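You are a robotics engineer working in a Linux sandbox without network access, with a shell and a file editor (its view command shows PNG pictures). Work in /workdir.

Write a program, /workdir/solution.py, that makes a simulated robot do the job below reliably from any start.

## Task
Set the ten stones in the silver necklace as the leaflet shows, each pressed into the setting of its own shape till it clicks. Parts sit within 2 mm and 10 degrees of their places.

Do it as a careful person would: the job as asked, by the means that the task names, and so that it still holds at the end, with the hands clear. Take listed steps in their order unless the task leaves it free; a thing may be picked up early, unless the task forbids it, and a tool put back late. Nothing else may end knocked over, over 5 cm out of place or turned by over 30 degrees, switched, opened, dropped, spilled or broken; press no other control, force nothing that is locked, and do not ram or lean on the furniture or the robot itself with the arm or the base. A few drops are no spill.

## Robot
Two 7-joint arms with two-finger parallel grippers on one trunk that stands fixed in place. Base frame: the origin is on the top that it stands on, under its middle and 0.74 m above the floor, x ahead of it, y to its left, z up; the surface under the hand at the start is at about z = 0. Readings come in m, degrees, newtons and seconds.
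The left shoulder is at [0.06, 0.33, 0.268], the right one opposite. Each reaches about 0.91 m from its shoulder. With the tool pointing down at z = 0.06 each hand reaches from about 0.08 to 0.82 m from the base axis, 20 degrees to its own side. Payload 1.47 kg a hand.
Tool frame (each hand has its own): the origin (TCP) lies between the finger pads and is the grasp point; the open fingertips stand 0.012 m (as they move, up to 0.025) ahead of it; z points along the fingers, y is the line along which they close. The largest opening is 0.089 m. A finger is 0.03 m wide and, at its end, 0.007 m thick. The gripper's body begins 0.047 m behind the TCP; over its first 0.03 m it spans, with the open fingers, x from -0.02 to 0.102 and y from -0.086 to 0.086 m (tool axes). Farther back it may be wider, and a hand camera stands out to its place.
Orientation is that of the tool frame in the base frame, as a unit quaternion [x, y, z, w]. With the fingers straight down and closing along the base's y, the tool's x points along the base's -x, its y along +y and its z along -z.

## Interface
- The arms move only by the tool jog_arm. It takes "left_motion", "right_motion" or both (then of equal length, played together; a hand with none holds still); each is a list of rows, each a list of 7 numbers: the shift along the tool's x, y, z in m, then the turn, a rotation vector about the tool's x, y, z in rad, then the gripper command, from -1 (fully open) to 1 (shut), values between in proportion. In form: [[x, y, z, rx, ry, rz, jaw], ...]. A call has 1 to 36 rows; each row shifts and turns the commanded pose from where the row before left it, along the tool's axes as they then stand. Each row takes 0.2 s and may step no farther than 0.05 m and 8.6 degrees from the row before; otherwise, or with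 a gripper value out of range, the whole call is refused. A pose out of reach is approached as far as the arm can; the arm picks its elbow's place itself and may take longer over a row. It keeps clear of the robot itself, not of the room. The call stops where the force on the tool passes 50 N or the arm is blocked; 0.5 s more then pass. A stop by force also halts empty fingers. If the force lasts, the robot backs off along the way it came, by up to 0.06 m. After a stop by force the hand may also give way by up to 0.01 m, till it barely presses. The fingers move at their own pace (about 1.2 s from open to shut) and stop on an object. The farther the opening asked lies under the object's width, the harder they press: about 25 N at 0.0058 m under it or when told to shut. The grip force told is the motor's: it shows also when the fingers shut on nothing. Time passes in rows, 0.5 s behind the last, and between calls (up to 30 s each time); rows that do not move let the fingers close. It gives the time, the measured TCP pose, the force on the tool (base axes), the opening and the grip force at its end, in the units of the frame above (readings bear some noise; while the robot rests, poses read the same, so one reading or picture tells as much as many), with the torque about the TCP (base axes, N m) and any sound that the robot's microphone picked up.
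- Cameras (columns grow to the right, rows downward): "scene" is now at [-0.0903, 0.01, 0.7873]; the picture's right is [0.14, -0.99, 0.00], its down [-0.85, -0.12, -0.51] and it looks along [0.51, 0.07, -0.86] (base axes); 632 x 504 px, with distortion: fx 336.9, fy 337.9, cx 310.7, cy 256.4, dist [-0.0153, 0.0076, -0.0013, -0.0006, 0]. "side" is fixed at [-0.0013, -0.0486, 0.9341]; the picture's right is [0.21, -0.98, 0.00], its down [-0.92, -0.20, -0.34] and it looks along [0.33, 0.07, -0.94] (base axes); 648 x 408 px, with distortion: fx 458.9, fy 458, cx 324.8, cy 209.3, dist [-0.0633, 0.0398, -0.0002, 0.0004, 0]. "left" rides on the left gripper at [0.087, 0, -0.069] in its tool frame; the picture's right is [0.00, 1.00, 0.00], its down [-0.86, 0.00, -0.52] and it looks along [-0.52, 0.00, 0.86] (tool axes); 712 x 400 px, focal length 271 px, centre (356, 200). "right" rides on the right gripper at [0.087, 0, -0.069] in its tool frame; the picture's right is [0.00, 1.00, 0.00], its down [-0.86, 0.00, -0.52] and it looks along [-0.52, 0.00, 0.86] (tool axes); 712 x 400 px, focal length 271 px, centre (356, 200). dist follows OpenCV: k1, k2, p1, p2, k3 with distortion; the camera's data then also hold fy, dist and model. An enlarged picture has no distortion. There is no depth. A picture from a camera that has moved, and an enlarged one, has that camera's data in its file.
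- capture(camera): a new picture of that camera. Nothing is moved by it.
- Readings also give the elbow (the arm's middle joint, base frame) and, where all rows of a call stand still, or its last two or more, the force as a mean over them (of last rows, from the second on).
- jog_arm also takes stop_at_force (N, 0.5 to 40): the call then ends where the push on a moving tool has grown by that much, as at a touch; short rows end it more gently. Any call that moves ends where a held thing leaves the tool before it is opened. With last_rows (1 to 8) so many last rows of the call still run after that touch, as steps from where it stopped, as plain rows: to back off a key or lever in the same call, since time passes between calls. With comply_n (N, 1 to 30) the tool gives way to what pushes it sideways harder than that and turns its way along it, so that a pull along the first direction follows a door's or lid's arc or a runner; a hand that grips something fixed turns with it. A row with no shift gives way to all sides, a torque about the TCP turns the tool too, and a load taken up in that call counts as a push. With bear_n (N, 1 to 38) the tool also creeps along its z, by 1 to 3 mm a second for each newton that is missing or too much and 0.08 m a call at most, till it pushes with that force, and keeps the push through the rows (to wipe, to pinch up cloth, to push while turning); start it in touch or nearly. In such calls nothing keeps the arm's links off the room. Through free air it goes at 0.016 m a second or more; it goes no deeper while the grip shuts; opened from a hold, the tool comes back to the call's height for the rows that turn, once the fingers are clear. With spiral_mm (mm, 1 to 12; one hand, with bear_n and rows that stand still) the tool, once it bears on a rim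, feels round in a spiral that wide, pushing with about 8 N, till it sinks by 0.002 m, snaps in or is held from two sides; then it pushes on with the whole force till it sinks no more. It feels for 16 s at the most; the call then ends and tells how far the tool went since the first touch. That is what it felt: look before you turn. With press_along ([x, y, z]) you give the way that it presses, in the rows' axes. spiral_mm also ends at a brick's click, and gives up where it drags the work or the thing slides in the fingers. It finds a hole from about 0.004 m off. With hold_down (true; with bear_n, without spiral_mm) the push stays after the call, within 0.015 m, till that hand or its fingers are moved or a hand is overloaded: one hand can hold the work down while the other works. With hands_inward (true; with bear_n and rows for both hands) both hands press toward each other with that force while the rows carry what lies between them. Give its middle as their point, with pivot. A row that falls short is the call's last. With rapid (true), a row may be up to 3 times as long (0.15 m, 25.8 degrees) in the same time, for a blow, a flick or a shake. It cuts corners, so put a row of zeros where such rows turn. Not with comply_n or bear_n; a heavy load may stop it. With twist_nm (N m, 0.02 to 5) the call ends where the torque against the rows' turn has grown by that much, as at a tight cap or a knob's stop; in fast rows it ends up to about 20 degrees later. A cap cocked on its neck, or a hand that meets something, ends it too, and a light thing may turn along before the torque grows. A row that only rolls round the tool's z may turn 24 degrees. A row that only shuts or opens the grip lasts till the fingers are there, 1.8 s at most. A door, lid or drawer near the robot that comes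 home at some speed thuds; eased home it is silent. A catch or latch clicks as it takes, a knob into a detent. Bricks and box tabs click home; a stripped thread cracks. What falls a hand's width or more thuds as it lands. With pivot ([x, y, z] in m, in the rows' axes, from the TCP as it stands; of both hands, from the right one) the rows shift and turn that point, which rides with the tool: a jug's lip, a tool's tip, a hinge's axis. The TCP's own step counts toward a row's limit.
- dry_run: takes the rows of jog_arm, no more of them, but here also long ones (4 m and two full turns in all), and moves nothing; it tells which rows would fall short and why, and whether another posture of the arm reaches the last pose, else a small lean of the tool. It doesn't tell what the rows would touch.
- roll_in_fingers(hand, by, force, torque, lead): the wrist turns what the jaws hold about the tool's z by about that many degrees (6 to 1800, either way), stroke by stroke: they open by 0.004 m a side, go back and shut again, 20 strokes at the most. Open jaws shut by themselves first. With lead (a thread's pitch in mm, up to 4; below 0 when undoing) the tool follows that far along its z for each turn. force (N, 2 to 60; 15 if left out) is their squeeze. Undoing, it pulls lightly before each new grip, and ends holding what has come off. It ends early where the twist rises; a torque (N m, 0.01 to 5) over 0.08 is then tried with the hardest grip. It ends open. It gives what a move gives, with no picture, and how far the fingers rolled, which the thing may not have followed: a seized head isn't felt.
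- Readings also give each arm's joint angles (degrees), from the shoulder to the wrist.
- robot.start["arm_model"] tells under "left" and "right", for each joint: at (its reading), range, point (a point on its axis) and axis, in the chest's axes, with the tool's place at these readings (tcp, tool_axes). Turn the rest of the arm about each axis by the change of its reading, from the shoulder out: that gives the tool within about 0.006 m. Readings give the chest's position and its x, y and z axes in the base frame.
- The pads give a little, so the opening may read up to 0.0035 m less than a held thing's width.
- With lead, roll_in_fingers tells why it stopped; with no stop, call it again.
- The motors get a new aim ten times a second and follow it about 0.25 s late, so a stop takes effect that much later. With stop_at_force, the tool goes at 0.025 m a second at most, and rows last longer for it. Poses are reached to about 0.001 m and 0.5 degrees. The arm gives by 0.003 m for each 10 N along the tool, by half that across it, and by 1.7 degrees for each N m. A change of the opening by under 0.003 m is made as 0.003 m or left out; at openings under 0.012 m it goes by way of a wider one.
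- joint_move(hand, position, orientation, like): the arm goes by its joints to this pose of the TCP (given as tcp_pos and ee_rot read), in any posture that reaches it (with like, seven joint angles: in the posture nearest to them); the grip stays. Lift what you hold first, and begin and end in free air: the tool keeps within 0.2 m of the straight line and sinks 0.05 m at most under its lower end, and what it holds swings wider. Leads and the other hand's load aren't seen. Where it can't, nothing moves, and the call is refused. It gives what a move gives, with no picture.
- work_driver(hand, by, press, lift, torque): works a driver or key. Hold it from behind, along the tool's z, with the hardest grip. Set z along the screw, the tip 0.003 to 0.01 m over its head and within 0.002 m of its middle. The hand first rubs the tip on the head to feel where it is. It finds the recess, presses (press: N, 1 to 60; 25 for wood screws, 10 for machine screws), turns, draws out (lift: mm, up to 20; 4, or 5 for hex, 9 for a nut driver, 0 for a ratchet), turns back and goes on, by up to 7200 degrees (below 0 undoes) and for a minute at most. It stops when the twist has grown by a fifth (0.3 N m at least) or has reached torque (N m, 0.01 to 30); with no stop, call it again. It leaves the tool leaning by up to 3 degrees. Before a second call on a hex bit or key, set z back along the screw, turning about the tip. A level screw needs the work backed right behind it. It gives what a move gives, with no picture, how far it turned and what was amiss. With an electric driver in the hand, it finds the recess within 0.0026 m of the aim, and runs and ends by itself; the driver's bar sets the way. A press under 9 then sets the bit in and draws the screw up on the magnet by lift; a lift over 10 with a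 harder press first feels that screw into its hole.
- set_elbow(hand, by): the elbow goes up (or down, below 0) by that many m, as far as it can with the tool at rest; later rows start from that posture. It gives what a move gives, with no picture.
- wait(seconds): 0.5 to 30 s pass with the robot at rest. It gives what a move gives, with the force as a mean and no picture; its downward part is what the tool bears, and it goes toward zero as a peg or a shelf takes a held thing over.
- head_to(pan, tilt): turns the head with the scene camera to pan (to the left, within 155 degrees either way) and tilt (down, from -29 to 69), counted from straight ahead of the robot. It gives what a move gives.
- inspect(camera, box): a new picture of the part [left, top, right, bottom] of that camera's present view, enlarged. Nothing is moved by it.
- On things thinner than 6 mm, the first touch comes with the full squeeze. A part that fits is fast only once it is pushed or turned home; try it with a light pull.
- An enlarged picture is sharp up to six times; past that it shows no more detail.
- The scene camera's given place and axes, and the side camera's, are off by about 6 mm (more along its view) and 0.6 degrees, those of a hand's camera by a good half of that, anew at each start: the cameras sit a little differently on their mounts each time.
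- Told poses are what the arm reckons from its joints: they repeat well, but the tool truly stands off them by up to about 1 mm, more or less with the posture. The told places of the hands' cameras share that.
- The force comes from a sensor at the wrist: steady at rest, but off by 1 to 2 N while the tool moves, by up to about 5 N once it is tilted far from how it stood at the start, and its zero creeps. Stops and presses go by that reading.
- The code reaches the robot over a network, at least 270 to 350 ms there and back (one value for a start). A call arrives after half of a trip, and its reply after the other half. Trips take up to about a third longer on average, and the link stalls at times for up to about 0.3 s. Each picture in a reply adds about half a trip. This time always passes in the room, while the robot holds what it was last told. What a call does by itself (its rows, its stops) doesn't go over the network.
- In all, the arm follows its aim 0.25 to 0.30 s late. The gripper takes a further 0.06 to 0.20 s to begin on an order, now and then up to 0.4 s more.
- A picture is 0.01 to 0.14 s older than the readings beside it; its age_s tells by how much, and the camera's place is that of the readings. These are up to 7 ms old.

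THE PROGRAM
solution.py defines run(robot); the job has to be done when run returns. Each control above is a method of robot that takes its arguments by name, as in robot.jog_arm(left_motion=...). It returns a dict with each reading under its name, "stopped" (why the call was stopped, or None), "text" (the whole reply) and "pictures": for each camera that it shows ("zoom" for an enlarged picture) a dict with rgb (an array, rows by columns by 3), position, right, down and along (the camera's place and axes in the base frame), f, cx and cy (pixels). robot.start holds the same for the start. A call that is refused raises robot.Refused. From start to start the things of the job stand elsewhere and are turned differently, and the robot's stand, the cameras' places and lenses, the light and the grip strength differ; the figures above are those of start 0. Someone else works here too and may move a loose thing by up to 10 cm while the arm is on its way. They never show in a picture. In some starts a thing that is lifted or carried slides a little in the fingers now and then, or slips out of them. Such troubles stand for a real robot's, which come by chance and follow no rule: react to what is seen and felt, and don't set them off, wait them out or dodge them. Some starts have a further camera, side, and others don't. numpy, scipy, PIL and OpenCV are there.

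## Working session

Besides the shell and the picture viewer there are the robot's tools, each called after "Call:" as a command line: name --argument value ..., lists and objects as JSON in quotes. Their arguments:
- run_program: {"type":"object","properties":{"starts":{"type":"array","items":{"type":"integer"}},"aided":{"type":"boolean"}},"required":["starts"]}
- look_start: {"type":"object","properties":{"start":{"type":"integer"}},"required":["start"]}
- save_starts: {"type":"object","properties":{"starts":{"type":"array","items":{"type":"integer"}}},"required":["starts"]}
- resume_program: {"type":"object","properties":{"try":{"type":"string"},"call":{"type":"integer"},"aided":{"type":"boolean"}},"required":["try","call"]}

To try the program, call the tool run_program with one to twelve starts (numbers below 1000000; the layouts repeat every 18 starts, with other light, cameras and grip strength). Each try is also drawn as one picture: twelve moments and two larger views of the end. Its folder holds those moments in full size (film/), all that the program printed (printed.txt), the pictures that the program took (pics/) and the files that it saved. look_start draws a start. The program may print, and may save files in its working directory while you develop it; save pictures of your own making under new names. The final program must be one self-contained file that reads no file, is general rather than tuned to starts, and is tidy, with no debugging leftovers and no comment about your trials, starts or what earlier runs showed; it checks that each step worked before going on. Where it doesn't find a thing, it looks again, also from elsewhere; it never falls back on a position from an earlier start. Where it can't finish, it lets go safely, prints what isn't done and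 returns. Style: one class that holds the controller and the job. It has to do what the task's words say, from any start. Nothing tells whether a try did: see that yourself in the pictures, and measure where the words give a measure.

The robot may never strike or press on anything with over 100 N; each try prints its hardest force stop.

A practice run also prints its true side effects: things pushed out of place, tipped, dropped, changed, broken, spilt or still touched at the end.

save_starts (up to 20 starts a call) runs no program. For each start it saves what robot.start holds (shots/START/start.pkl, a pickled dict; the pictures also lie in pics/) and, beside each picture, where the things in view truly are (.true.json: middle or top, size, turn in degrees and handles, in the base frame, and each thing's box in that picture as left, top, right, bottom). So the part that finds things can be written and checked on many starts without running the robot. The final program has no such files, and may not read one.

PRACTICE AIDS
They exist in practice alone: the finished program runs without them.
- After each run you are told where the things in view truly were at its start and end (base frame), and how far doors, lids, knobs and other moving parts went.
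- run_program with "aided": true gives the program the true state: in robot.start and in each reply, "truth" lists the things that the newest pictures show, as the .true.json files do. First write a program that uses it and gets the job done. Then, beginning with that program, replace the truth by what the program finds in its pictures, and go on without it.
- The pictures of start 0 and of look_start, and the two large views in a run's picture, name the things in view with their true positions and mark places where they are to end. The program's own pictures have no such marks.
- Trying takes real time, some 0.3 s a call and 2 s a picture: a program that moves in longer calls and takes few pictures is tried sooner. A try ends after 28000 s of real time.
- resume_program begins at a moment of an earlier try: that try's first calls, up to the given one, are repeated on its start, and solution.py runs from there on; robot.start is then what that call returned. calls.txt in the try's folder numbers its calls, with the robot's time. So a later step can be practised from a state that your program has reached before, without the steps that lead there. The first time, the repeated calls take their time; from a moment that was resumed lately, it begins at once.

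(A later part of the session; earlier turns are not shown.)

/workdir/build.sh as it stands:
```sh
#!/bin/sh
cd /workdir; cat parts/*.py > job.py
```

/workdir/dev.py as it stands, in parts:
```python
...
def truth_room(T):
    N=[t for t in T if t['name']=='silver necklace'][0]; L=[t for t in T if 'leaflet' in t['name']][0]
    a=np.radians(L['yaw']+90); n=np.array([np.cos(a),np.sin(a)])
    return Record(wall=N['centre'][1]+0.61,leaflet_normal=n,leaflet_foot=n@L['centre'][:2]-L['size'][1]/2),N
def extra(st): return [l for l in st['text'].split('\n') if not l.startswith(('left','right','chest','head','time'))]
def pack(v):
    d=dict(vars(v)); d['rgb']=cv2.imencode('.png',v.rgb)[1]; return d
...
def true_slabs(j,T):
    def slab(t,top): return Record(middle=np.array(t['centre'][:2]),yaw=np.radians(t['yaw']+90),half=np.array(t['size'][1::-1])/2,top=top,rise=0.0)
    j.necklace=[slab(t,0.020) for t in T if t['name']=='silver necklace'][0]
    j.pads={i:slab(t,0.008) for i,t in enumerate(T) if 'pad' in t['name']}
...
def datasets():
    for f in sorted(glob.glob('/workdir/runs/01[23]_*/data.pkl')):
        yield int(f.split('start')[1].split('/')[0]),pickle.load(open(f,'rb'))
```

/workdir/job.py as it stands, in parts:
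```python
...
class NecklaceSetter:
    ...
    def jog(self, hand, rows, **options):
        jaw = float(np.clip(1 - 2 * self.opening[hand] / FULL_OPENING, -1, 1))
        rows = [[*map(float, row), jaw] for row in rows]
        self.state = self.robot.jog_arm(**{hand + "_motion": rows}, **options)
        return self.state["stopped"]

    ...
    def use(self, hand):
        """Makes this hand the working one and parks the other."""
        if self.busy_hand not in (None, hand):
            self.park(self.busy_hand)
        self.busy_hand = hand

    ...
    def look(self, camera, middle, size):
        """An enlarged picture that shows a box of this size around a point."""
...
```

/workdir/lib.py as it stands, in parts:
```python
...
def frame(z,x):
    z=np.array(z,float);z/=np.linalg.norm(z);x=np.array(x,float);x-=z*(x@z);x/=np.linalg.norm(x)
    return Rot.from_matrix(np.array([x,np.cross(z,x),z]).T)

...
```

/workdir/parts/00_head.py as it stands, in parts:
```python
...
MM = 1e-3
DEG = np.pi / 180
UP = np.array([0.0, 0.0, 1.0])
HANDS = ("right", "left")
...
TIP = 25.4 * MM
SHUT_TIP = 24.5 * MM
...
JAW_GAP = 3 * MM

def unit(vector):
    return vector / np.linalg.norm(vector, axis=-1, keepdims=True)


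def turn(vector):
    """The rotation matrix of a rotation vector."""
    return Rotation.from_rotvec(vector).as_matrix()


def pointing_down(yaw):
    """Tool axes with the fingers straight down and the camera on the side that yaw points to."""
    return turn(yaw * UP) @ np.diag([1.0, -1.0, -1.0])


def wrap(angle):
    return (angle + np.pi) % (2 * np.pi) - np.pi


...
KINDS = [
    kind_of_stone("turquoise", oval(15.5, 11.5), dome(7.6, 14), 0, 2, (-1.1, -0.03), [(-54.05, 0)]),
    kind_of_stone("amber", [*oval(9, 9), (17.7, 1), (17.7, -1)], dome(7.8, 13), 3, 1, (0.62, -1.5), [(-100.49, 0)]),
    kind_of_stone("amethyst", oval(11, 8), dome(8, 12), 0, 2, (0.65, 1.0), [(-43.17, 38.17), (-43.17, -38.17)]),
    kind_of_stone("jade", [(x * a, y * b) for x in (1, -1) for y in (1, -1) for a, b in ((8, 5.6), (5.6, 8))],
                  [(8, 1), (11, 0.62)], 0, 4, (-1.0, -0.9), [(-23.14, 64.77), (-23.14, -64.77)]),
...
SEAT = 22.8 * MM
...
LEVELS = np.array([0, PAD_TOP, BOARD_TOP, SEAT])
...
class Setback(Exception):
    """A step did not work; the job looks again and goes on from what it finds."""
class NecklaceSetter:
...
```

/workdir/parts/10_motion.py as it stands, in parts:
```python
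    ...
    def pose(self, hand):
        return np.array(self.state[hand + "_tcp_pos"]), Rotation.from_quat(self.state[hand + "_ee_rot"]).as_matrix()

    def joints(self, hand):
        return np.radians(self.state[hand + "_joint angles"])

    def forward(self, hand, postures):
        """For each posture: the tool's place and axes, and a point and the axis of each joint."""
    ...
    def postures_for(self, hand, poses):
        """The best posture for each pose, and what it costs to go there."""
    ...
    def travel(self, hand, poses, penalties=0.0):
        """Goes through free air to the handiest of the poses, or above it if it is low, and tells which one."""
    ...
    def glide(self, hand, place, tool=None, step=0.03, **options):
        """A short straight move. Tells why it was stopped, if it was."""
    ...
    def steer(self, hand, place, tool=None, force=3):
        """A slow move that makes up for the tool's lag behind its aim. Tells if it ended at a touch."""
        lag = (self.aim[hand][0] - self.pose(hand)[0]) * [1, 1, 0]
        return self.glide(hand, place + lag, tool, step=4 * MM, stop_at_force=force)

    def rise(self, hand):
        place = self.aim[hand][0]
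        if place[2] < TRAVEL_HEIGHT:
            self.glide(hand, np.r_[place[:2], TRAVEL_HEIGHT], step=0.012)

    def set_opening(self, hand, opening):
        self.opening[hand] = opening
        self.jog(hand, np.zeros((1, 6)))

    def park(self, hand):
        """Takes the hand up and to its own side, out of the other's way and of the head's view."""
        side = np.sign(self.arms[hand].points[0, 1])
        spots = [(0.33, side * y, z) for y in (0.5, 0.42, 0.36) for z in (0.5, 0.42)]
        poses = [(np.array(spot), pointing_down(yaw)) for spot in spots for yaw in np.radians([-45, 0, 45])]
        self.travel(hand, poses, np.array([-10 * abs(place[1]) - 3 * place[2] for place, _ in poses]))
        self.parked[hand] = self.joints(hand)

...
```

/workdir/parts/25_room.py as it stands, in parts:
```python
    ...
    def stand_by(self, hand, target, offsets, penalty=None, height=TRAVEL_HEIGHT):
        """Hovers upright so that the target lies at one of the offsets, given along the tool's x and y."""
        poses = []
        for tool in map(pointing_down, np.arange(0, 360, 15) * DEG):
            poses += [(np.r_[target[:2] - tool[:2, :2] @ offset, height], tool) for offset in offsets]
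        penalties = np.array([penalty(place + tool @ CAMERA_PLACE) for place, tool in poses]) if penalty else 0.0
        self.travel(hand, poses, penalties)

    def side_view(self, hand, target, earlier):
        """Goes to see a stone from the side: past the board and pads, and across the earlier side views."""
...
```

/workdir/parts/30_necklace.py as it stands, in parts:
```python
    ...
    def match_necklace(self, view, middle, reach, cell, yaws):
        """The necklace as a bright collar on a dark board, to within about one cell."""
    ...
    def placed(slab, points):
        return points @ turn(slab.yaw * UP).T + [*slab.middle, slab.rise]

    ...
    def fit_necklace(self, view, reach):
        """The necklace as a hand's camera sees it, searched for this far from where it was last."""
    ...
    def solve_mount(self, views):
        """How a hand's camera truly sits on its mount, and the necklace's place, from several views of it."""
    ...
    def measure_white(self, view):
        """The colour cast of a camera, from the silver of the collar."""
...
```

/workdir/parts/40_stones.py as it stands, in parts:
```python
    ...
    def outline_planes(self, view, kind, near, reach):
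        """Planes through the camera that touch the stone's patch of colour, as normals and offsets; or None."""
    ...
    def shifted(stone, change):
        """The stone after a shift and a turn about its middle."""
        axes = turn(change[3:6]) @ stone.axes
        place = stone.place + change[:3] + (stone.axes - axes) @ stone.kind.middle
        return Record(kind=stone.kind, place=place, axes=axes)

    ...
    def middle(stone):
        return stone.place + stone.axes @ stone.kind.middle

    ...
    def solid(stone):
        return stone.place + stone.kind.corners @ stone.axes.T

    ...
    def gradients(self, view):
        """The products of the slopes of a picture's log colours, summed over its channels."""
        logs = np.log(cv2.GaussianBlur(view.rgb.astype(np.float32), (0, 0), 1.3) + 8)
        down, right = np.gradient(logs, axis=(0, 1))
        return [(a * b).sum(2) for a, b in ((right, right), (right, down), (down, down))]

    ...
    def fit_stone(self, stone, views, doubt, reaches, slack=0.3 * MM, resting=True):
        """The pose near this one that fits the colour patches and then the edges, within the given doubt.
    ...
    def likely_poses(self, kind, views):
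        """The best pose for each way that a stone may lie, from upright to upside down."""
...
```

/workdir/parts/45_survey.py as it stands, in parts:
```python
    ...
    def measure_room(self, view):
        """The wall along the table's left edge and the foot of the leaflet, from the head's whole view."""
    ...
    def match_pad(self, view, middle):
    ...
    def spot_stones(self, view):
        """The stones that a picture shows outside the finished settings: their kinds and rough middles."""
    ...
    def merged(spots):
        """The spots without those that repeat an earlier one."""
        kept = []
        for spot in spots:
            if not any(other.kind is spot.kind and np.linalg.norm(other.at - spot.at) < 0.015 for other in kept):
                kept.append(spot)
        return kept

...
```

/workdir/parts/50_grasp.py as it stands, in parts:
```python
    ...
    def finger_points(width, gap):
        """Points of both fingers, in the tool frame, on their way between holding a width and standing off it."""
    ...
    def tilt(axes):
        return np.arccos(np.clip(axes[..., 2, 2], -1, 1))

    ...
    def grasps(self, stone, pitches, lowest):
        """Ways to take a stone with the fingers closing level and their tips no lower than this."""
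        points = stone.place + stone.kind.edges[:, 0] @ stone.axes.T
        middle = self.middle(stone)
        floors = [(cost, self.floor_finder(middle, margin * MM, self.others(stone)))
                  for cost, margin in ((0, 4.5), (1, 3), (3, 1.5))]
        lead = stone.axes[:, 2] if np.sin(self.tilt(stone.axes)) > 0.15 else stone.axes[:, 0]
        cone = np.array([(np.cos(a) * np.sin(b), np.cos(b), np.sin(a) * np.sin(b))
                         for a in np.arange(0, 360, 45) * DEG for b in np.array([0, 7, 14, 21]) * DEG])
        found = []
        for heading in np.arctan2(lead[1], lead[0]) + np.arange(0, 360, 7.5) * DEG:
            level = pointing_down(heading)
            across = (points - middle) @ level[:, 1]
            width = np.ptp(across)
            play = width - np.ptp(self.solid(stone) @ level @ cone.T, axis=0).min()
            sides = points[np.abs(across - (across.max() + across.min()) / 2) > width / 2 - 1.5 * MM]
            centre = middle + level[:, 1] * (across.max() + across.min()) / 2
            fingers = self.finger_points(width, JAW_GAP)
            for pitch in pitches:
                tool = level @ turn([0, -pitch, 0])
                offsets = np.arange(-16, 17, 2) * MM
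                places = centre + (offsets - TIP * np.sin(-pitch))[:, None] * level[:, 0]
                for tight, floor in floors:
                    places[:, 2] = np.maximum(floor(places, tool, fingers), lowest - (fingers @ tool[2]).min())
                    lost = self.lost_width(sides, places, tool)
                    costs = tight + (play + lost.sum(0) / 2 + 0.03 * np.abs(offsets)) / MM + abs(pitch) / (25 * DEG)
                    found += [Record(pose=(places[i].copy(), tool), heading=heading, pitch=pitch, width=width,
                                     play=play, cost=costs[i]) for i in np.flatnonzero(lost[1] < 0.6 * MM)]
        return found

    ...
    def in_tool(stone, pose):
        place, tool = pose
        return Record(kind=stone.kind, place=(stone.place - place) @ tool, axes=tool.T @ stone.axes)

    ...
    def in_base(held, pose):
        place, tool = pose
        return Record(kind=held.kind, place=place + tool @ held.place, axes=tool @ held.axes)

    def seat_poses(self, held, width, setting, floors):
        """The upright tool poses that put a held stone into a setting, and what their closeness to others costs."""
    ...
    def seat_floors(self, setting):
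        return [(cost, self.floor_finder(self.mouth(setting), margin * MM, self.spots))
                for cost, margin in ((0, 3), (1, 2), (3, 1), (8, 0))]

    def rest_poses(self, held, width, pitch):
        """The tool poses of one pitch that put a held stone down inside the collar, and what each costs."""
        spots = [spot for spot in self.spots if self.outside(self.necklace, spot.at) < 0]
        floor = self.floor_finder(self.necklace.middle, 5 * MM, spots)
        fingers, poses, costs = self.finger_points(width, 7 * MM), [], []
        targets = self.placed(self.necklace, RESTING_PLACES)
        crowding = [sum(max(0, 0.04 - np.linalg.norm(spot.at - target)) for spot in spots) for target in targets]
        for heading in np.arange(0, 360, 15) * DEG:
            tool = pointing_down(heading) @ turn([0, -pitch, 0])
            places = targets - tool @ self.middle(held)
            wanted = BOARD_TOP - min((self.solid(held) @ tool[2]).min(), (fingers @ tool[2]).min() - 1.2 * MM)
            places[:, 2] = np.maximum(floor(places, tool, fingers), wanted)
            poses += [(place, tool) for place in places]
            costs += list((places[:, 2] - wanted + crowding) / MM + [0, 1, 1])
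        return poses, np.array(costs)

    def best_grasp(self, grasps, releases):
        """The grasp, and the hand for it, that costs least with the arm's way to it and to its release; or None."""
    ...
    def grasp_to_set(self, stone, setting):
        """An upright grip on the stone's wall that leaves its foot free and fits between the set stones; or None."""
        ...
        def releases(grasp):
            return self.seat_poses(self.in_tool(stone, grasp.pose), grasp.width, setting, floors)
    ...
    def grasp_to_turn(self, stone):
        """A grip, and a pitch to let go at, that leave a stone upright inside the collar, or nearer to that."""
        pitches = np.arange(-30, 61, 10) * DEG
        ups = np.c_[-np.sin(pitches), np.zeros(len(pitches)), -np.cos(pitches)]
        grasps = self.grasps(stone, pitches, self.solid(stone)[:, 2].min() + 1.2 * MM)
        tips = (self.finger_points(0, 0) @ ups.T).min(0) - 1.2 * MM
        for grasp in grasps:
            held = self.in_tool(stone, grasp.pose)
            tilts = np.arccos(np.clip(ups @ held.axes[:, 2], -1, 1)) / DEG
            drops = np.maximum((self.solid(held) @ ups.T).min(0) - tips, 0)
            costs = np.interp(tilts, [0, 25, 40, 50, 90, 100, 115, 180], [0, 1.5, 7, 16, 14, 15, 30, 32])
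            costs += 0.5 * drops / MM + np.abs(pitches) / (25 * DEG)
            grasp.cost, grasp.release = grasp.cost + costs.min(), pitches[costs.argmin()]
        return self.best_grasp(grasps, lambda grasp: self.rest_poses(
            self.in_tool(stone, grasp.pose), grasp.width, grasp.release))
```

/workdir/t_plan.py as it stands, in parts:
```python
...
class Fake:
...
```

```bash
cd /workdir && python3 - <<'E'
def sub(path, old, new, count=1):
    s=open(path).read(); assert old in s,(path,old); open(path,'w').write(s.replace(old,new,count))
sub('parts/00_head.py','''def pointing_down(yaw):
    """Tool axes with the fingers straight down and the camera on the side that yaw points to."""
    return turn(yaw * UP) @ np.diag([1.0, -1.0, -1.0])
''','''def pointing_down(yaw, pitch=0.0):
    """Tool axes with the fingers down and the camera on the side that yaw points to; pitch raises that side."""
    return turn(yaw * UP) @ np.diag([1.0, -1.0, -1.0]) @ turn([0, pitch, 0])
''')
g='parts/50_grasp.py'
sub(g,"tool = level @ turn([0, -pitch, 0])","tool = pointing_down(heading, pitch)")
sub(g,"TIP * np.sin(-pitch)","TIP * np.sin(pitch)")
sub(g,"pointing_down(heading) @ turn([0, -pitch, 0])","pointing_down(heading, pitch)")
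sub(g,"ups = np.c_[-np.sin(pitches), np.zeros(len(pitches)), -np.cos(pitches)]","ups = np.array([pointing_down(0, pitch)[2] for pitch in pitches])")
sub('parts/00_head.py','''

def unit(vector):''','''
ATTEMPTS = 14
PRESSING_FORCES = (27, 35)


def unit(vector):''')
E
cat > parts/55_find.py <<'E'

    # ------------------------------------------------------------- finding things

    def find_necklace(self):
        """The necklace's rough place from the head's camera; the head turns if it is not seen. Gives the view."""
        for aim in (None, (0, 62), (20, 62), (-20, 62), (0, 45)):
            if aim:
                self.state = self.robot.head_to(pan=aim[0], tilt=aim[1])
            view = self.view(self.robot.capture(camera="scene")["pictures"]["scene"])
            try:
                self.necklace = self.match_necklace(view, np.array([0.35, 0]), 0.3, 4 * MM, np.arange(0, 360, 5) * DEG)
            except Setback:
                continue
            self.measure_white(view)
            return view
        raise Setback("the necklace is not found")

    def calibrate(self, hand):
        """Measures a hand's camera, and the necklace's exact place, by looking at it from several sides."""
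        target = self.placed(self.necklace, np.array([-0.03, 0, 0.01]))
        self.stand_by(hand, target, [(0.06, 0)], height=0.17)
        views = [self.look(hand, target, (0.2, 0.22, 0.01))]
        ahead = self.forward(hand, np.r_[self.joints(hand)[:6], 0])[1][0, :, 0]
        for angle in (-90, 0, 90):
            way = turn(angle * DEG * UP) @ ahead
            self.stand_by(hand, target, [(0, 0)], lambda camera: -20 * unit((camera - target)[:2]) @ way[:2], 0.095)
            views.append(self.look(hand, target, (0.15, 0.15, 0.01)))
        self.mount[hand], self.necklace = self.solve_mount(views)
        self.measure_white(views[2])

    def scan(self, hand, target):
        """A wide view from high over a place. The stones in it are noted."""
        self.stand_by(hand, target, [(-0.02, 0), (0.04, 0), (-0.02, 0.08), (-0.02, -0.08)],
                      lambda camera: 30 * abs(np.linalg.norm((camera - target)[:2]) - 0.1), 0.24)
        view = self.look(hand, target, (0.6, 0.6, 0))
        self.note_stones(view)
        return view

    def note_stones(self, view):
        self.spots = self.merged(self.spot_stones(view) + self.spots)

    def forget(self, kind, near):
        self.spots = [spot for spot in self.spots if spot.kind is not kind or np.linalg.norm(spot.at - near) > 0.015]

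    def search(self, kind):
        """Looks from one place after another till all the loose stones of a kind are known."""
        wanted = sum(setting.kind is kind and not setting.done for setting in self.settings)
        here = self.pose(self.busy_hand)[0]
        targets = [np.r_[self.necklace.middle + (x, y), 0] for x in (-0.02, -0.18) for y in (0, 0.2, -0.2, 0.38, -0.38)]
        for target in sorted(targets, key=lambda target: np.linalg.norm(target - here)):
            if sum(spot.kind is kind for spot in self.spots) >= wanted:
                return
            hand = self.handiest([target + 0.24 * UP])
            self.use(hand)
            try:
                self.scan(hand, target)
            except Setback:
                continue

    def handiest(self, places):
        """The hand that stands upright at these places most easily, whichever way it is turned."""
        poses = [(place, pointing_down(yaw)) for place in places for yaw in np.arange(0, 360, 30) * DEG]
        return min(HANDS, key=lambda hand: np.minimum(self.postures_for(hand, poses)[1], 12).sum())

    def close_up(self, hand, kind, near, reach):
        """An enlarged view of a stone, ready to fit a pose to."""
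        view = self.look(hand, near, (0.04, 0.04, 0.02))
        view.planes, view.gradients = self.outline_planes(view, kind, near, reach), self.gradients(view)
        if view.planes is None or len(view.planes.offsets) < 24:
            self.forget(kind, near)
            raise Setback(f"the {kind.name} is not where it was")
        return view

    def examine(self, hand, spot):
        """How a stone lies, from above and from two or three sides."""
        kind = spot.kind
        self.stand_by(hand, spot.at, [(0.04, 0), (0.08, 0), (0.04, 0.08), (0.04, -0.08)],
                      lambda camera: 40 * np.linalg.norm((camera - spot.at)[:2]), 0.12)
        self.forget(kind, spot.at)
        self.note_stones(self.look(hand, spot.at, (0.3, 0.3, 0)))
        near = min((other.at for other in self.spots if other.kind is kind and np.linalg.norm(other.at - spot.at) < 0.025),
                   key=lambda at: np.linalg.norm(at - spot.at), default=spot.at)
        views = [self.close_up(hand, kind, near, 0.01)]
        while len(views) < 4:
            self.side_view(hand, near, views[1:])
            views.append(self.close_up(hand, kind, near, 0.01))
            if len(views) > 2:
                stone, lead = self.best_pose(kind, views)
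                if lead > 3 and stone.support > 0.75:
                    break
        if stone.support < 0.6:
            self.forget(kind, near)
            raise Setback(f"the views of the {kind.name} do not agree")
        self.forget(kind, near)
        self.spots.append(Record(kind=kind, at=self.middle(stone)))
        return self.settled(stone)

    def best_pose(self, kind, views):
        """The pose that fits best, and by how much it beats those of another tilt."""
        poses = self.likely_poses(kind, views)
        best = min(poses, key=lambda pose: pose.misfit)
        if best.support < 0.78:
            for change in np.vstack([np.eye(3), -np.eye(3)]) @ best.axes.T * 25 * DEG:
                poses.append(self.fit_stone(self.shifted(best, np.r_[0, 0, 0, change]), views,
                                            np.r_[[0.01] * 3, [0.3] * 3], np.array([0.8, 0.5, 0.3]) * MM))
            best = min(poses, key=lambda pose: pose.misfit)
        rivals = [pose.misfit for pose in poses if abs(self.tilt(pose.axes) - self.tilt(best.axes)) > 25 * DEG]
        return best, min(rivals, default=np.inf) - best.misfit

    def settled(self, stone):
        """A stone that stands all but upright on a known level is taken to do so exactly."""
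        level = LEVELS[np.abs(LEVELS - stone.place[2]).argmin()]
        stone.upright = self.tilt(stone.axes) < 6 * DEG and abs(stone.place[2] - level) < 2 * MM
        if stone.upright:
            stone.axes = turn(np.arctan2(stone.axes[1, 0], stone.axes[0, 0]) * UP)
            stone.place = np.r_[stone.place[:2], level]
        return stone

    def refit(self, hand, stone, sideways, spin):
        """A stone that can only have shifted on its level and spun on it, from one view."""
        view = self.close_up(hand, stone.kind, self.middle(stone), 4 * MM)
        return self.fit_stone(stone, [view], np.r_[sideways, sideways, 0.05 * MM, 0.3 * DEG, 0.3 * DEG, spin],
                              np.array([0.8, 0.5, 0.3]) * MM, slack=0.05 * MM, resting=False)
E
cat > parts/60_job.py <<'E'

    # ------------------------------------------------------------------- handling

    def pick(self, stone, grasp):
        """Takes a stone and lifts it; self.held then tells how it lies in the tool frame."""
        hand, name = grasp.hand, stone.kind.name
        self.use(hand)
        self.set_opening(hand, grasp.width + 2 * JAW_GAP)
        self.travel(hand, [grasp.pose])
        seen = self.refit(hand, stone, 3 * MM, 4 * DEG)
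        shift = (self.middle(seen) - self.middle(stone)) * [1, 1, 0]
        if np.linalg.norm(shift) > 3.5 * MM or seen.support < 0.5:
            raise Setback(f"the {name} has moved")
        place, tool = grasp.pose[0] + shift, grasp.pose[1]
        if self.glide(hand, place + 0.018 * UP, stop_at_force=4) or self.steer(hand, place):
            if self.pose(hand)[0][2] > place[2] + 1.5 * MM:
                raise Setback(f"the fingers met something beside the {name}")
            self.glide(hand, self.pose(hand)[0] + 0.7 * MM * UP)
        self.set_opening(hand, 0)
        width = self.state[hand + "_width"]
        if not grasp.width - grasp.play - 3.5 * MM < width < grasp.width + 2 * MM:
            self.set_opening(hand, grasp.width + 2 * JAW_GAP)
            raise Setback(f"the fingers did not close on the {name}")
        held = self.in_tool(seen, self.pose(hand))
        reach = self.solid(held)[:, 1]
        held.place[1] -= (reach.max() + reach.min()) / 2
        held.width = width
        self.held = held
        self.forget(stone.kind, self.middle(stone))

    def lift(self, hand):
        """Lifts the held stone. Tells whether it came along; if it is fast, it is left where it is."""
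        if self.glide(hand, self.aim[hand][0] + 6 * MM * UP, step=2 * MM, stop_at_force=4):
            self.let_go(hand, 1.8 * MM)
            return False
        self.rise(hand)
        self.check_hold(hand)
        return True

    def check_hold(self, hand):
        if self.state[hand + "_width"] < 0.008:
            name, self.held = self.held.kind.name, None
            raise Setback(f"the {name} slipped out of the fingers")

    def let_go(self, hand, gap):
        """Opens the fingers by a gap on each side and draws them up. Gives the stone as it was left."""
        stone = self.in_base(self.held, self.pose(hand))
        self.set_opening(hand, max(self.state[hand + "_width"], 0.008) + 2 * gap)
        self.held = None
        self.spots.append(Record(kind=stone.kind, at=self.middle(stone)))
        self.rise(hand)
        return stone

    def put_down(self, hand, pitch):
        """Lays the held stone inside the collar."""
        poses, penalties = self.rest_poses(self.held, self.held.width, pitch)
        place, _ = poses[self.travel(hand, poses, penalties)]
        self.check_hold(hand)
        if self.glide(hand, place - 0.5 * MM * UP, stop_at_force=3):
            self.glide(hand, self.pose(hand)[0] + 0.3 * MM * UP)
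        self.check_hold(hand)
        self.let_go(hand, 7 * MM)

    def in_hand(self, hand):
        """The held stone in the tool frame, as the hand's camera sees it."""
        seen = self.refit(hand, self.in_base(self.held, self.pose(hand)), 1.5 * MM, 4 * DEG)
        held = self.in_tool(seen, self.pose(hand))
        held.width, held.support = self.held.width, seen.support
        return held

    def insert(self, hand, setting):
        """Carries the held stone to its setting and stands it in the rim."""
        poses, penalties = self.seat_poses(self.held, self.held.width, setting, self.seat_floors(setting))
        index = self.travel(hand, poses, penalties)
        self.check_hold(hand)
        self.necklace = self.fit_necklace(self.look(hand, self.mouth(setting), (0.16, 0.16, 0)), 0.012)[0]
        before, self.held = self.held, self.in_hand(hand)
        if np.linalg.norm(self.middle(self.held) - self.middle(before)) > 1.2 * MM or self.held.support < 0.5:
            raise Setback(f"the {setting.kind.name} has slid in the fingers")
        place, tool = self.seat_poses(self.held, self.held.width, setting, [])[0][index]
        place = place - self.necklace.rise * UP
        if self.glide(hand, place + 0.012 * UP, tool, stop_at_force=4) or self.steer(hand, place + 4 * MM * UP):
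            raise Setback("something is in the way over the setting")
        self.steer(hand, place - 2 * MM * UP, force=6)
        self.check_hold(hand)
        return self.let_go(hand, 1.8 * MM)

    def seated(self, stone, setting):
        """Whether a stone stands in a setting, ready to be pressed."""
        twist = np.arctan2(stone.axes[1, 0], stone.axes[0, 0]) - self.necklace.yaw
        return (stone.kind is setting.kind and np.linalg.norm((stone.place - self.mouth(setting))[:2]) < 2 * MM
                and self.tilt(stone.axes) < 10 * DEG
                and abs(wrap(twist * stone.kind.turns)) / stone.kind.turns < 9 * DEG)

    def press(self, hand, setting):
        """Presses on the stone with shut fingers till it clicks."""
        kind, setting.presses = setting.kind, setting.presses + 1
        top = np.r_[self.placed(self.necklace, setting.place + kind.middle * 0.7)[:2], SEAT + kind.height + SHUT_TIP]
        self.set_opening(hand, 0)
        if np.linalg.norm((self.aim[hand][0] - top)[:2]) > 0.02:
            self.stand_by(hand, top, [(0, 0)])
        self.glide(hand, top + 8 * MM * UP, stop_at_force=4)
        if not self.steer(hand, top - 3 * MM * UP) or self.pose(hand)[0][2] > top[2] + 3 * MM:
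            raise Setback(f"the {kind.name} is not felt in its setting")
        clicks = self.clicks
        for force in PRESSING_FORCES:
            if self.clicks == clicks:
                self.jog(hand, np.zeros((8, 6)), bear_n=force)
        self.aim[hand] = self.pose(hand)
        self.rise(hand)
        if self.clicks == clicks:
            raise Setback(f"the {kind.name} did not click")
        self.finish(setting)

    def finish(self, setting):
        setting.filled = setting.done = True
        self.forget(setting.kind, self.mouth(setting))

    # -------------------------------------------------------------------- the job

    def get_ready(self):
        """Finds the necklace, the room and the pads, and measures the hands' cameras."""
        self.measure_room(self.find_necklace())
        for hand in HANDS:
            self.set_opening(hand, 0.03)
            self.park(hand)
        self.busy_hand = None
        overview, rough = self.find_necklace(), self.necklace.middle
        for hand in HANDS:
            self.use(hand)
            self.calibrate(hand)
            overview.place = overview.told[0] + np.r_[self.necklace.middle - rough, 0]
            self.measure_room(overview)
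            beside = self.placed(self.necklace, np.array([0, 0.225 * np.sign(self.arms[hand].points[0, 1]), 0]))
            view = self.scan(hand, beside)
            self.pads[hand] = self.match_pad(view, beside)
            self.note_stones(view)

    def work_on(self, setting):
        """One round: the nearest stone of the right kind is set, or is first laid so that it can be."""
        mouth = self.mouth(setting)
        self.search(setting.kind)
        spots = [spot for spot in self.spots
                 if spot.kind is setting.kind or np.linalg.norm((spot.at - mouth)[:2]) < spot.kind.radius + 0.012]
        if not spots:
            raise Setback(f"no {setting.kind.name} is found")
        spot = min(spots, key=lambda spot: np.linalg.norm(spot.at - mouth))
        hand = self.handiest([spot.at + 0.022 * UP, spot.at + 0.12 * UP, mouth + 0.02 * UP])
        self.use(hand)
        stone = self.examine(hand, spot)
        if self.seated(stone, setting) and setting.presses % 3 < 2:
            return self.press(hand, setting)
        setting.presses = 0
        to_set = self.grasp_to_set(stone, setting) if stone.upright and stone.kind is setting.kind else None
        grasp = to_set or self.grasp_to_turn(stone)
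        if not grasp:
            raise Setback(f"the {stone.kind.name} cannot be gripped")
        self.pick(stone, grasp)
        if to_set:
            self.held = self.in_hand(grasp.hand)
        if not self.lift(grasp.hand):
            if self.seated(stone, setting):
                self.finish(setting)
        elif not to_set:
            self.put_down(grasp.hand, grasp.release)
        elif self.seated(self.refit(grasp.hand, self.insert(grasp.hand, setting), 2 * MM, 4 * DEG), setting):
            self.press(grasp.hand, setting)

    def recover(self):
        """Lifts the working hand clear and lays down what it holds."""
        hand = self.busy_hand
        if hand:
            self.aim[hand] = self.pose(hand)
            self.rise(hand)
        if self.held:
            self.put_down(hand, 0)

    def attempt(self, step, *arguments):
        """Does a step and tells whether it worked."""
        try:
            step(*arguments)
        except (Setback, self.robot.Refused) as setback:
            print("Setback:", setback)
            return False
        return True

    def run(self):
        ready = any(self.attempt(self.get_ready) for _ in range(3))
        for setting in self.settings if ready else []:
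            for _ in range(ATTEMPTS):
                if not setting.done and not self.attempt(self.work_on, setting):
                    self.attempt(self.recover)
        if self.busy_hand:
            self.attempt(self.park, self.busy_hand)
        undone = [setting.kind.name for setting in self.settings if not setting.done]
        print("Not set: " + ", ".join(undone) if undone else "All ten stones are set.")


def run(robot):
    NecklaceSetter(robot).run()
E
./build.sh
cat > t_grasp.py <<'E'
from dev import *
from t_plan import Fake
import sys
F=pickle.load(open('fits.pkl','rb'))
def work(n):
    D=dict(datasets())[n]; T=D['truth']; out=[]
    r=Fake(n%18); j=NecklaceSetter(r); j.room,N=truth_room(T); true_slabs(j,T)
    for h in HANDS: j.park(h)
    S=[j.settled(Record(kind=[k for k in KINDS if k.name==f[1]][0],place=f[4].copy(),axes=f[5])) for f in F if f[0][0]==n]
    j.spots=[Record(kind=s.kind,at=j.middle(s)) for s in S]
    for st in j.settings:
        c=[s for s in S if s.kind is st.kind]
        if not c: continue
        s=min(c,key=lambda s:np.linalg.norm(s.place-j.mouth(st))); S=[x for x in S if x is not s]; t0=time.time()
        g=j.grasp_to_set(s,st) if s.upright else None; how='set'
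        if not g: g=j.grasp_to_turn(s); how='TURN'
        if g:
            h=j.in_tool(s,g.pose); m=j.middle(h)/MM
            o=f'{g.hand[0]} cost {g.cost:.1f} pitch {g.pitch/DEG:.0f} w {g.width/MM:.1f} play {g.play/MM:.1f} x {m[0]:.0f} depth {TIP/MM-m[2]:.1f}'
            if how=='TURN':
                t=pointing_down(0,g.release); drop=(j.solid(h)@t[2]).min()-(j.finger_points(0,0)@t[2]).min()+1.2*MM
                o+=f' release {g.release/DEG:.0f} -> {j.tilt(t@h.axes)/DEG:.0f} drop {drop/MM:.1f}'
        else: o='NONE'
        if how=='TURN' or not g or g.cost>7 or len(sys.argv)>1: out.append(f'{n} {s.kind.name[:5]} tilt {j.tilt(s.axes)/DEG:.0f} {how} {o} {time.time()-t0:.1f}s')
        j.forget(s.kind,j.middle(s)); st.filled=st.done=True
    return '\n'.join(out)
if __name__=='__main__':
    import multiprocessing as mp
    for o in mp.Pool(2).imap(work,[int(a) for a in sys.argv[1:]] or [n for n,_ in datasets()]): print(o)
E
export OMP_NUM_THREADS=1 OPENBLAS_NUM_THREADS=1; time python3 t_grasp.py 16 20
```

```text
16 turqu tilt 0 set r cost 4.9 pitch 0 w 23.0 play 0.0 x 0 depth 3.8 0.5s
16 amber tilt 34 TURN r cost 8.8 pitch -30 w 25.4 play 3.0 x 5 depth 2.9 release 0 -> 4 drop -2.9 1.2s
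16 ameth tilt 40 TURN r cost 10.3 pitch -10 w 20.4 play 2.3 x 11 depth 8.7 release -30 -> 22 drop 1.2 1.3s
16 ameth tilt 0 set l cost 4.2 pitch 0 w 16.0 play -0.0 x 0 depth 2.8 0.5s
16 jade tilt 0 set r cost 3.9 pitch 0 w 16.0 play 0.0 x 0 depth 2.3 0.5s
16 jade tilt 0 set l cost 4.1 pitch 0 w 16.0 play -0.0 x 0 depth 2.3 0.5s
16 lapis tilt 91 TURN r cost 22.9 pitch -30 w 17.9 play 1.9 x 10 depth 6.2 release -30 -> 91 drop -0.6 1.3s
16 lapis tilt 0 set l cost 3.6 pitch 0 w 15.6 play 0.0 x -0 depth 2.8 0.7s
16 carne tilt 0 set r cost 2.9 pitch 0 w 14.0 play 0.0 x 0 depth 2.8 4.0s
16 carne tilt 0 set l cost 2.7 pitch 0 w 14.0 play 0.0 x 0 depth 2.8 11.6s
20 turqu tilt 0 set r cost 3.6 pitch 0 w 23.1 play 0.1 x 0 depth 3.8 0.4s
20 amber tilt 0 set l cost 3.1 pitch 0 w 18.0 play 0.0 x 0 depth 3.3 0.4s
20 ameth tilt 177 TURN l cost 30.2 pitch -20 w 22.0 play 1.1 x -4 depth -0.8 release 60 -> 102 drop 0.8 1.2s
20 ameth tilt 0 set l cost 3.3 pitch 0 w 16.0 play 0.0 x 0 depth 2.8 0.5s
20 jade tilt 0 set r cost 3.7 pitch 0 w 16.0 play 0.0 x 0 depth 2.3 0.5s
20 jade tilt 0 set l cost 3.7 pitch 0 w 16.0 play 0.0 x 0 depth 2.3 0.6s
20 lapis tilt 179 TURN r cost 21.5 pitch 60 w 15.6 play -0.0 x -11 depth 0.4 release -20 -> 101 drop 0.3 1.7s
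20 lapis tilt 0 set l cost 3.3 pitch 0 w 15.6 play 0.0 x 0 depth 2.8 0.8s
20 carne tilt 0 set r cost 2.7 pitch 0 w 14.0 play 0.0 x 0 depth 2.8 11.8s
20 carne tilt 0 set r cost 3.1 pitch 0 w 14.0 play 0.0 x -6 depth 2.8 1.6s
real	0m23.594s
user	0m42.180s
sys	0m0.976s
```

```bash
cd /workdir && cat > ed.py <<'E'
def sub(path, old, new, count=1):
    import glob
    path=glob.glob(f'/workdir/parts/{path}*')[0] if path.isdigit() else path
    s=open(path).read(); assert old in s,(path,old); open(path,'w').write(s.replace(old,new,count))
E
python3 - <<'E'
from ed import sub
sub('50','''        for grasp in grasps:
            grasp.cost += releases(grasp)[1].min() / 2
        return self.best_grasp([grasp for grasp in grasps if grasp.cost < np.inf], releases)
''','''        return self.best_grasp(grasps, releases)
''')
sub('50','[:min(4, np.isfinite(costs).sum())]','[:min(6, np.isfinite(costs).sum())]')
E
./build.sh
cat > devrun.py <<'E'
from dev import *
import traceback
def mm(a): return np.round(np.array(a)/MM,1)
def yaw(s): return np.degrees(np.arctan2(s.axes[1,0],s.axes[0,0]))
class Logged(NecklaceSetter):
    def __init__(s,robot):
        super().__init__(robot); s.out=open('out.txt','w',buffering=1); s.views=open('views.pkl','wb'); s.nv=0; s.truth=[]; s.n=0; s.tag=''
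        outer=s
        class R:
            Refused=robot.Refused; start=robot.start
            def __getattr__(r,name):
                def f(**k):
                    st=getattr(robot,name)(**k); outer.n+=1
                    if st.get('truth'): outer.truth=st['truth']
                    ex=[l for l in extra(st) if l.strip()] if name in('jog_arm','joint_move') else []
                    if ex: outer.log('   ',name,{a:b for a,b in k.items() if a in('bear_n','stop_at_force')},'z %.1f'%(st[outer.busy_hand+'_tcp_pos'][2]/MM) if outer.busy_hand else '',st.get((outer.busy_hand or 'left')+'_contact_force'),' | '.join(ex)[:150])
                    return st
                return f
        s.robot=R()
    def log(s,*a): print('%d %.0fs'%(s.n,s.state['time']),*a,file=s.out)
    def true(s,st):
        c=s.middle(st); T=[t for t in s.truth if st.kind.name in t['name']]
        if not T: return ''
        t=min(T,key=lambda t:np.linalg.norm(t['centre']-c)); return 'TRUE d%s tilt %s yaw %s'%(mm(t['centre']-c).round(),t['tilt'],t['yaw']+90)
    def look(s,camera,middle,size):
        v=super().look(camera,middle,size); import inspect
        tag='/'.join(f.function for f in inspect.stack(0)[1:8] if f.filename.endswith('job.py'))
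        pickle.dump(dict(view=pack(v),tag=tag,n=s.n,middle=middle,truth=s.truth,held=s.held and dict(vars(s.held),kind=s.held.kind.name),white=s.white,necklace=s.necklace,filled=[x.filled for x in s.settings],pads=s.pads),s.views); s.views.flush(); s.nv+=1
        return v
    def get_ready(s):
        super().get_ready(); s.log('ready',s.necklace,s.pads,s.room,{h:np.r_[mm(m[:3]),np.degrees(m[3:]).round(2)] for h,m in s.mount.items()},[(p.kind.name[:4],mm(p.at).round()) for p in s.spots])
    def work_on(s,setting):
        s.log('== work',setting.kind.name,mm(setting.place)); return super().work_on(setting)
    def scan(s,h,t): v=super().scan(h,t); s.log('scan',h,mm(t),len(s.spots)); return v
    def best_pose(s,k,V):
        b,l=super().best_pose(k,V); s.log('pose',V[0].hand,k.name,mm(b.place),'tilt %.0f yaw %.0f sup %.2f patch %.1f lead %.1f'%(s.tilt(b.axes)/DEG,yaw(b),b.support,b.patch,l),s.true(b)); return b,l
    def refit(s,h,st,a,b):
        f=super().refit(h,st,a,b); s.log('  refit',mm((s.middle(f)-s.middle(st))@s.pose(h)[1]),'spin %.1f sup %.2f patch %.1f'%(Rotation.from_matrix(f.axes@st.axes.T).as_rotvec()[2]/DEG,f.support,f.patch),s.true(f)); return f
    def pick(s,st,g):
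        h=s.in_tool(st,g.pose); m=mm(s.middle(h))
        s.log('pick',g.hand,'cost %.1f pitch %.0f w %.1f play %.1f x %.1f depth %.1f'%(g.cost,g.pitch/DEG,g.width/MM,g.play/MM,m[0],TIP/MM-m[2]),'RELEASE %.0f'%(g.release/DEG) if hasattr(g,'release') else '')
        super().pick(st,g); s.log('  width',mm(s.held.width),'held',mm(s.held.place))
    def fit_necklace(s,v,r):
        n,e=super().fit_necklace(v,r); s.log('  necklace',mm(n.middle),'rise',mm(n.rise),'yaw %.2f'%(n.yaw/DEG),len(e[0])); return n,e
    def let_go(s,h,gap):
        st=s.in_base(s.held,s.pose(h)); s.log('  let go',mm(st.place),'tilt %.0f yaw %.1f'%(s.tilt(st.axes)/DEG,yaw(st)),'off',mm(min((st.place-s.mouth(x) for x in s.settings),key=np.linalg.norm)),'w',mm(s.state[h+'_width']))
        return super().let_go(h,gap)
    def attempt(s,step,*a):
        def f(*a):
            try: step(*a)
            except (Setback,s.robot.Refused) as e: s.log('SETBACK',e); raise
        return super().attempt(f,*a)
def run(robot):
    j=Logged(robot)
    try: j.run()
    except Exception: j.log(traceback.format_exc()); raise
E
cat > solution.py <<'E'
import sys; sys.path.insert(0,'/workdir')
from devrun import run
E
```

```text
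(no output)
```

Call:
run_program --starts '[0]' --aided true

```text
start 0: the program ran to its end; ended at 1632 s after 1040 calls; force stops 0; side effects: none; picture: runs/016_start0/film.png
truly, at the start (base frame, m): large oval turquoise middle [0.246, 0.187, 0.015], turned -120.0 degrees; amber drop middle [0.381, -0.13, 0.006], turned 93.0 degrees; oval amethyst middle [0.341, -0.226, 0.014], turned -103.0 degrees; oval amethyst middle [0.233, 0.319, 0.006], turned 96.0 degrees; square jade middle [0.321, 0.169, 0.006], turned -42.0 degrees; square jade middle [0.386, -0.235, 0.014], turned -90.0 degrees; six-sided lapis middle [0.301, -0.235, 0.014], turned 82.0 degrees; six-sided lapis middle [0.323, 0.304, 0.014], turned 78.0 degrees; round carnelian middle [0.428, 0.266, 0.006], turned -73.0 degrees; round carnelian middle [0.431, -0.164, 0.007], turned -79.0 degrees; necklace leaflet middle [0.619, -0.001, 0.133], turned -91.0 degrees; grey stone pad middle [0.33, -0.205, 0.004], turned -90.0 degrees; silver necklace middle [0.36, 0.02, 0.013], turned -90.0 degrees; cream stone pad middle [0.33, 0.245, 0.004], turned -90.0 degrees
truly, at the end (base frame, m): large oval turquoise middle [0.306, 0.02, 0.028], turned 87.0 degrees; amber drop middle [0.39, 0.02, 0.026], turned -97.0 degrees; oval amethyst middle [0.317, -0.018, 0.028], turned 90.0 degrees; oval amethyst middle [0.317, 0.059, 0.028], turned -90.0 degrees; square jade middle [0.337, 0.085, 0.027], turned 0.0 degrees; square jade middle [0.337, -0.044, 0.027], turned -1.0 degrees; six-sided lapis middle [0.364, -0.061, 0.028], turned -30.0 degrees; six-sided lapis middle [0.364, 0.102, 0.028], turned 90.0 degrees; round carnelian middle [0.395, 0.107, 0.028], turned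 49.0 degrees; round carnelian middle [0.395, -0.067, 0.028], turned 142.0 degrees
Setback: the turquoise has slid in the fingers
Setback: the turquoise did not click
Setback: the turquoise did not click
Setback: the amber has slid in the fingers
Setback: the amber has slid in the fingers
Setback: the amber is not where it was
Setback: the amber is not where it was
Setback: the amber is not where it was
Setback: the amber is not where it was
Setback: the amber is not where it was
Setback: the amber is not where it was
Setback: the amber is not where it was
Setback: the amber is not where it was
Setback: the amber is not where it was
Setback: the amber is not where it was
Setback: the amber is not where it was
Setback: the amethyst has slid in the fingers
Setback: the amethyst has slid in the fingers
Setback: the amethyst has slid in the fingers
Setback: the amethyst has slid in the fingers
Setback: the amethyst has slid in the fingers
Setback: the amethyst has slid in the fingers
Setback: the lapis has slid in the fingers
Setback: the carnelian is not where it was
Setback: the carnelian has slid in the fingers
Not set: amber
```

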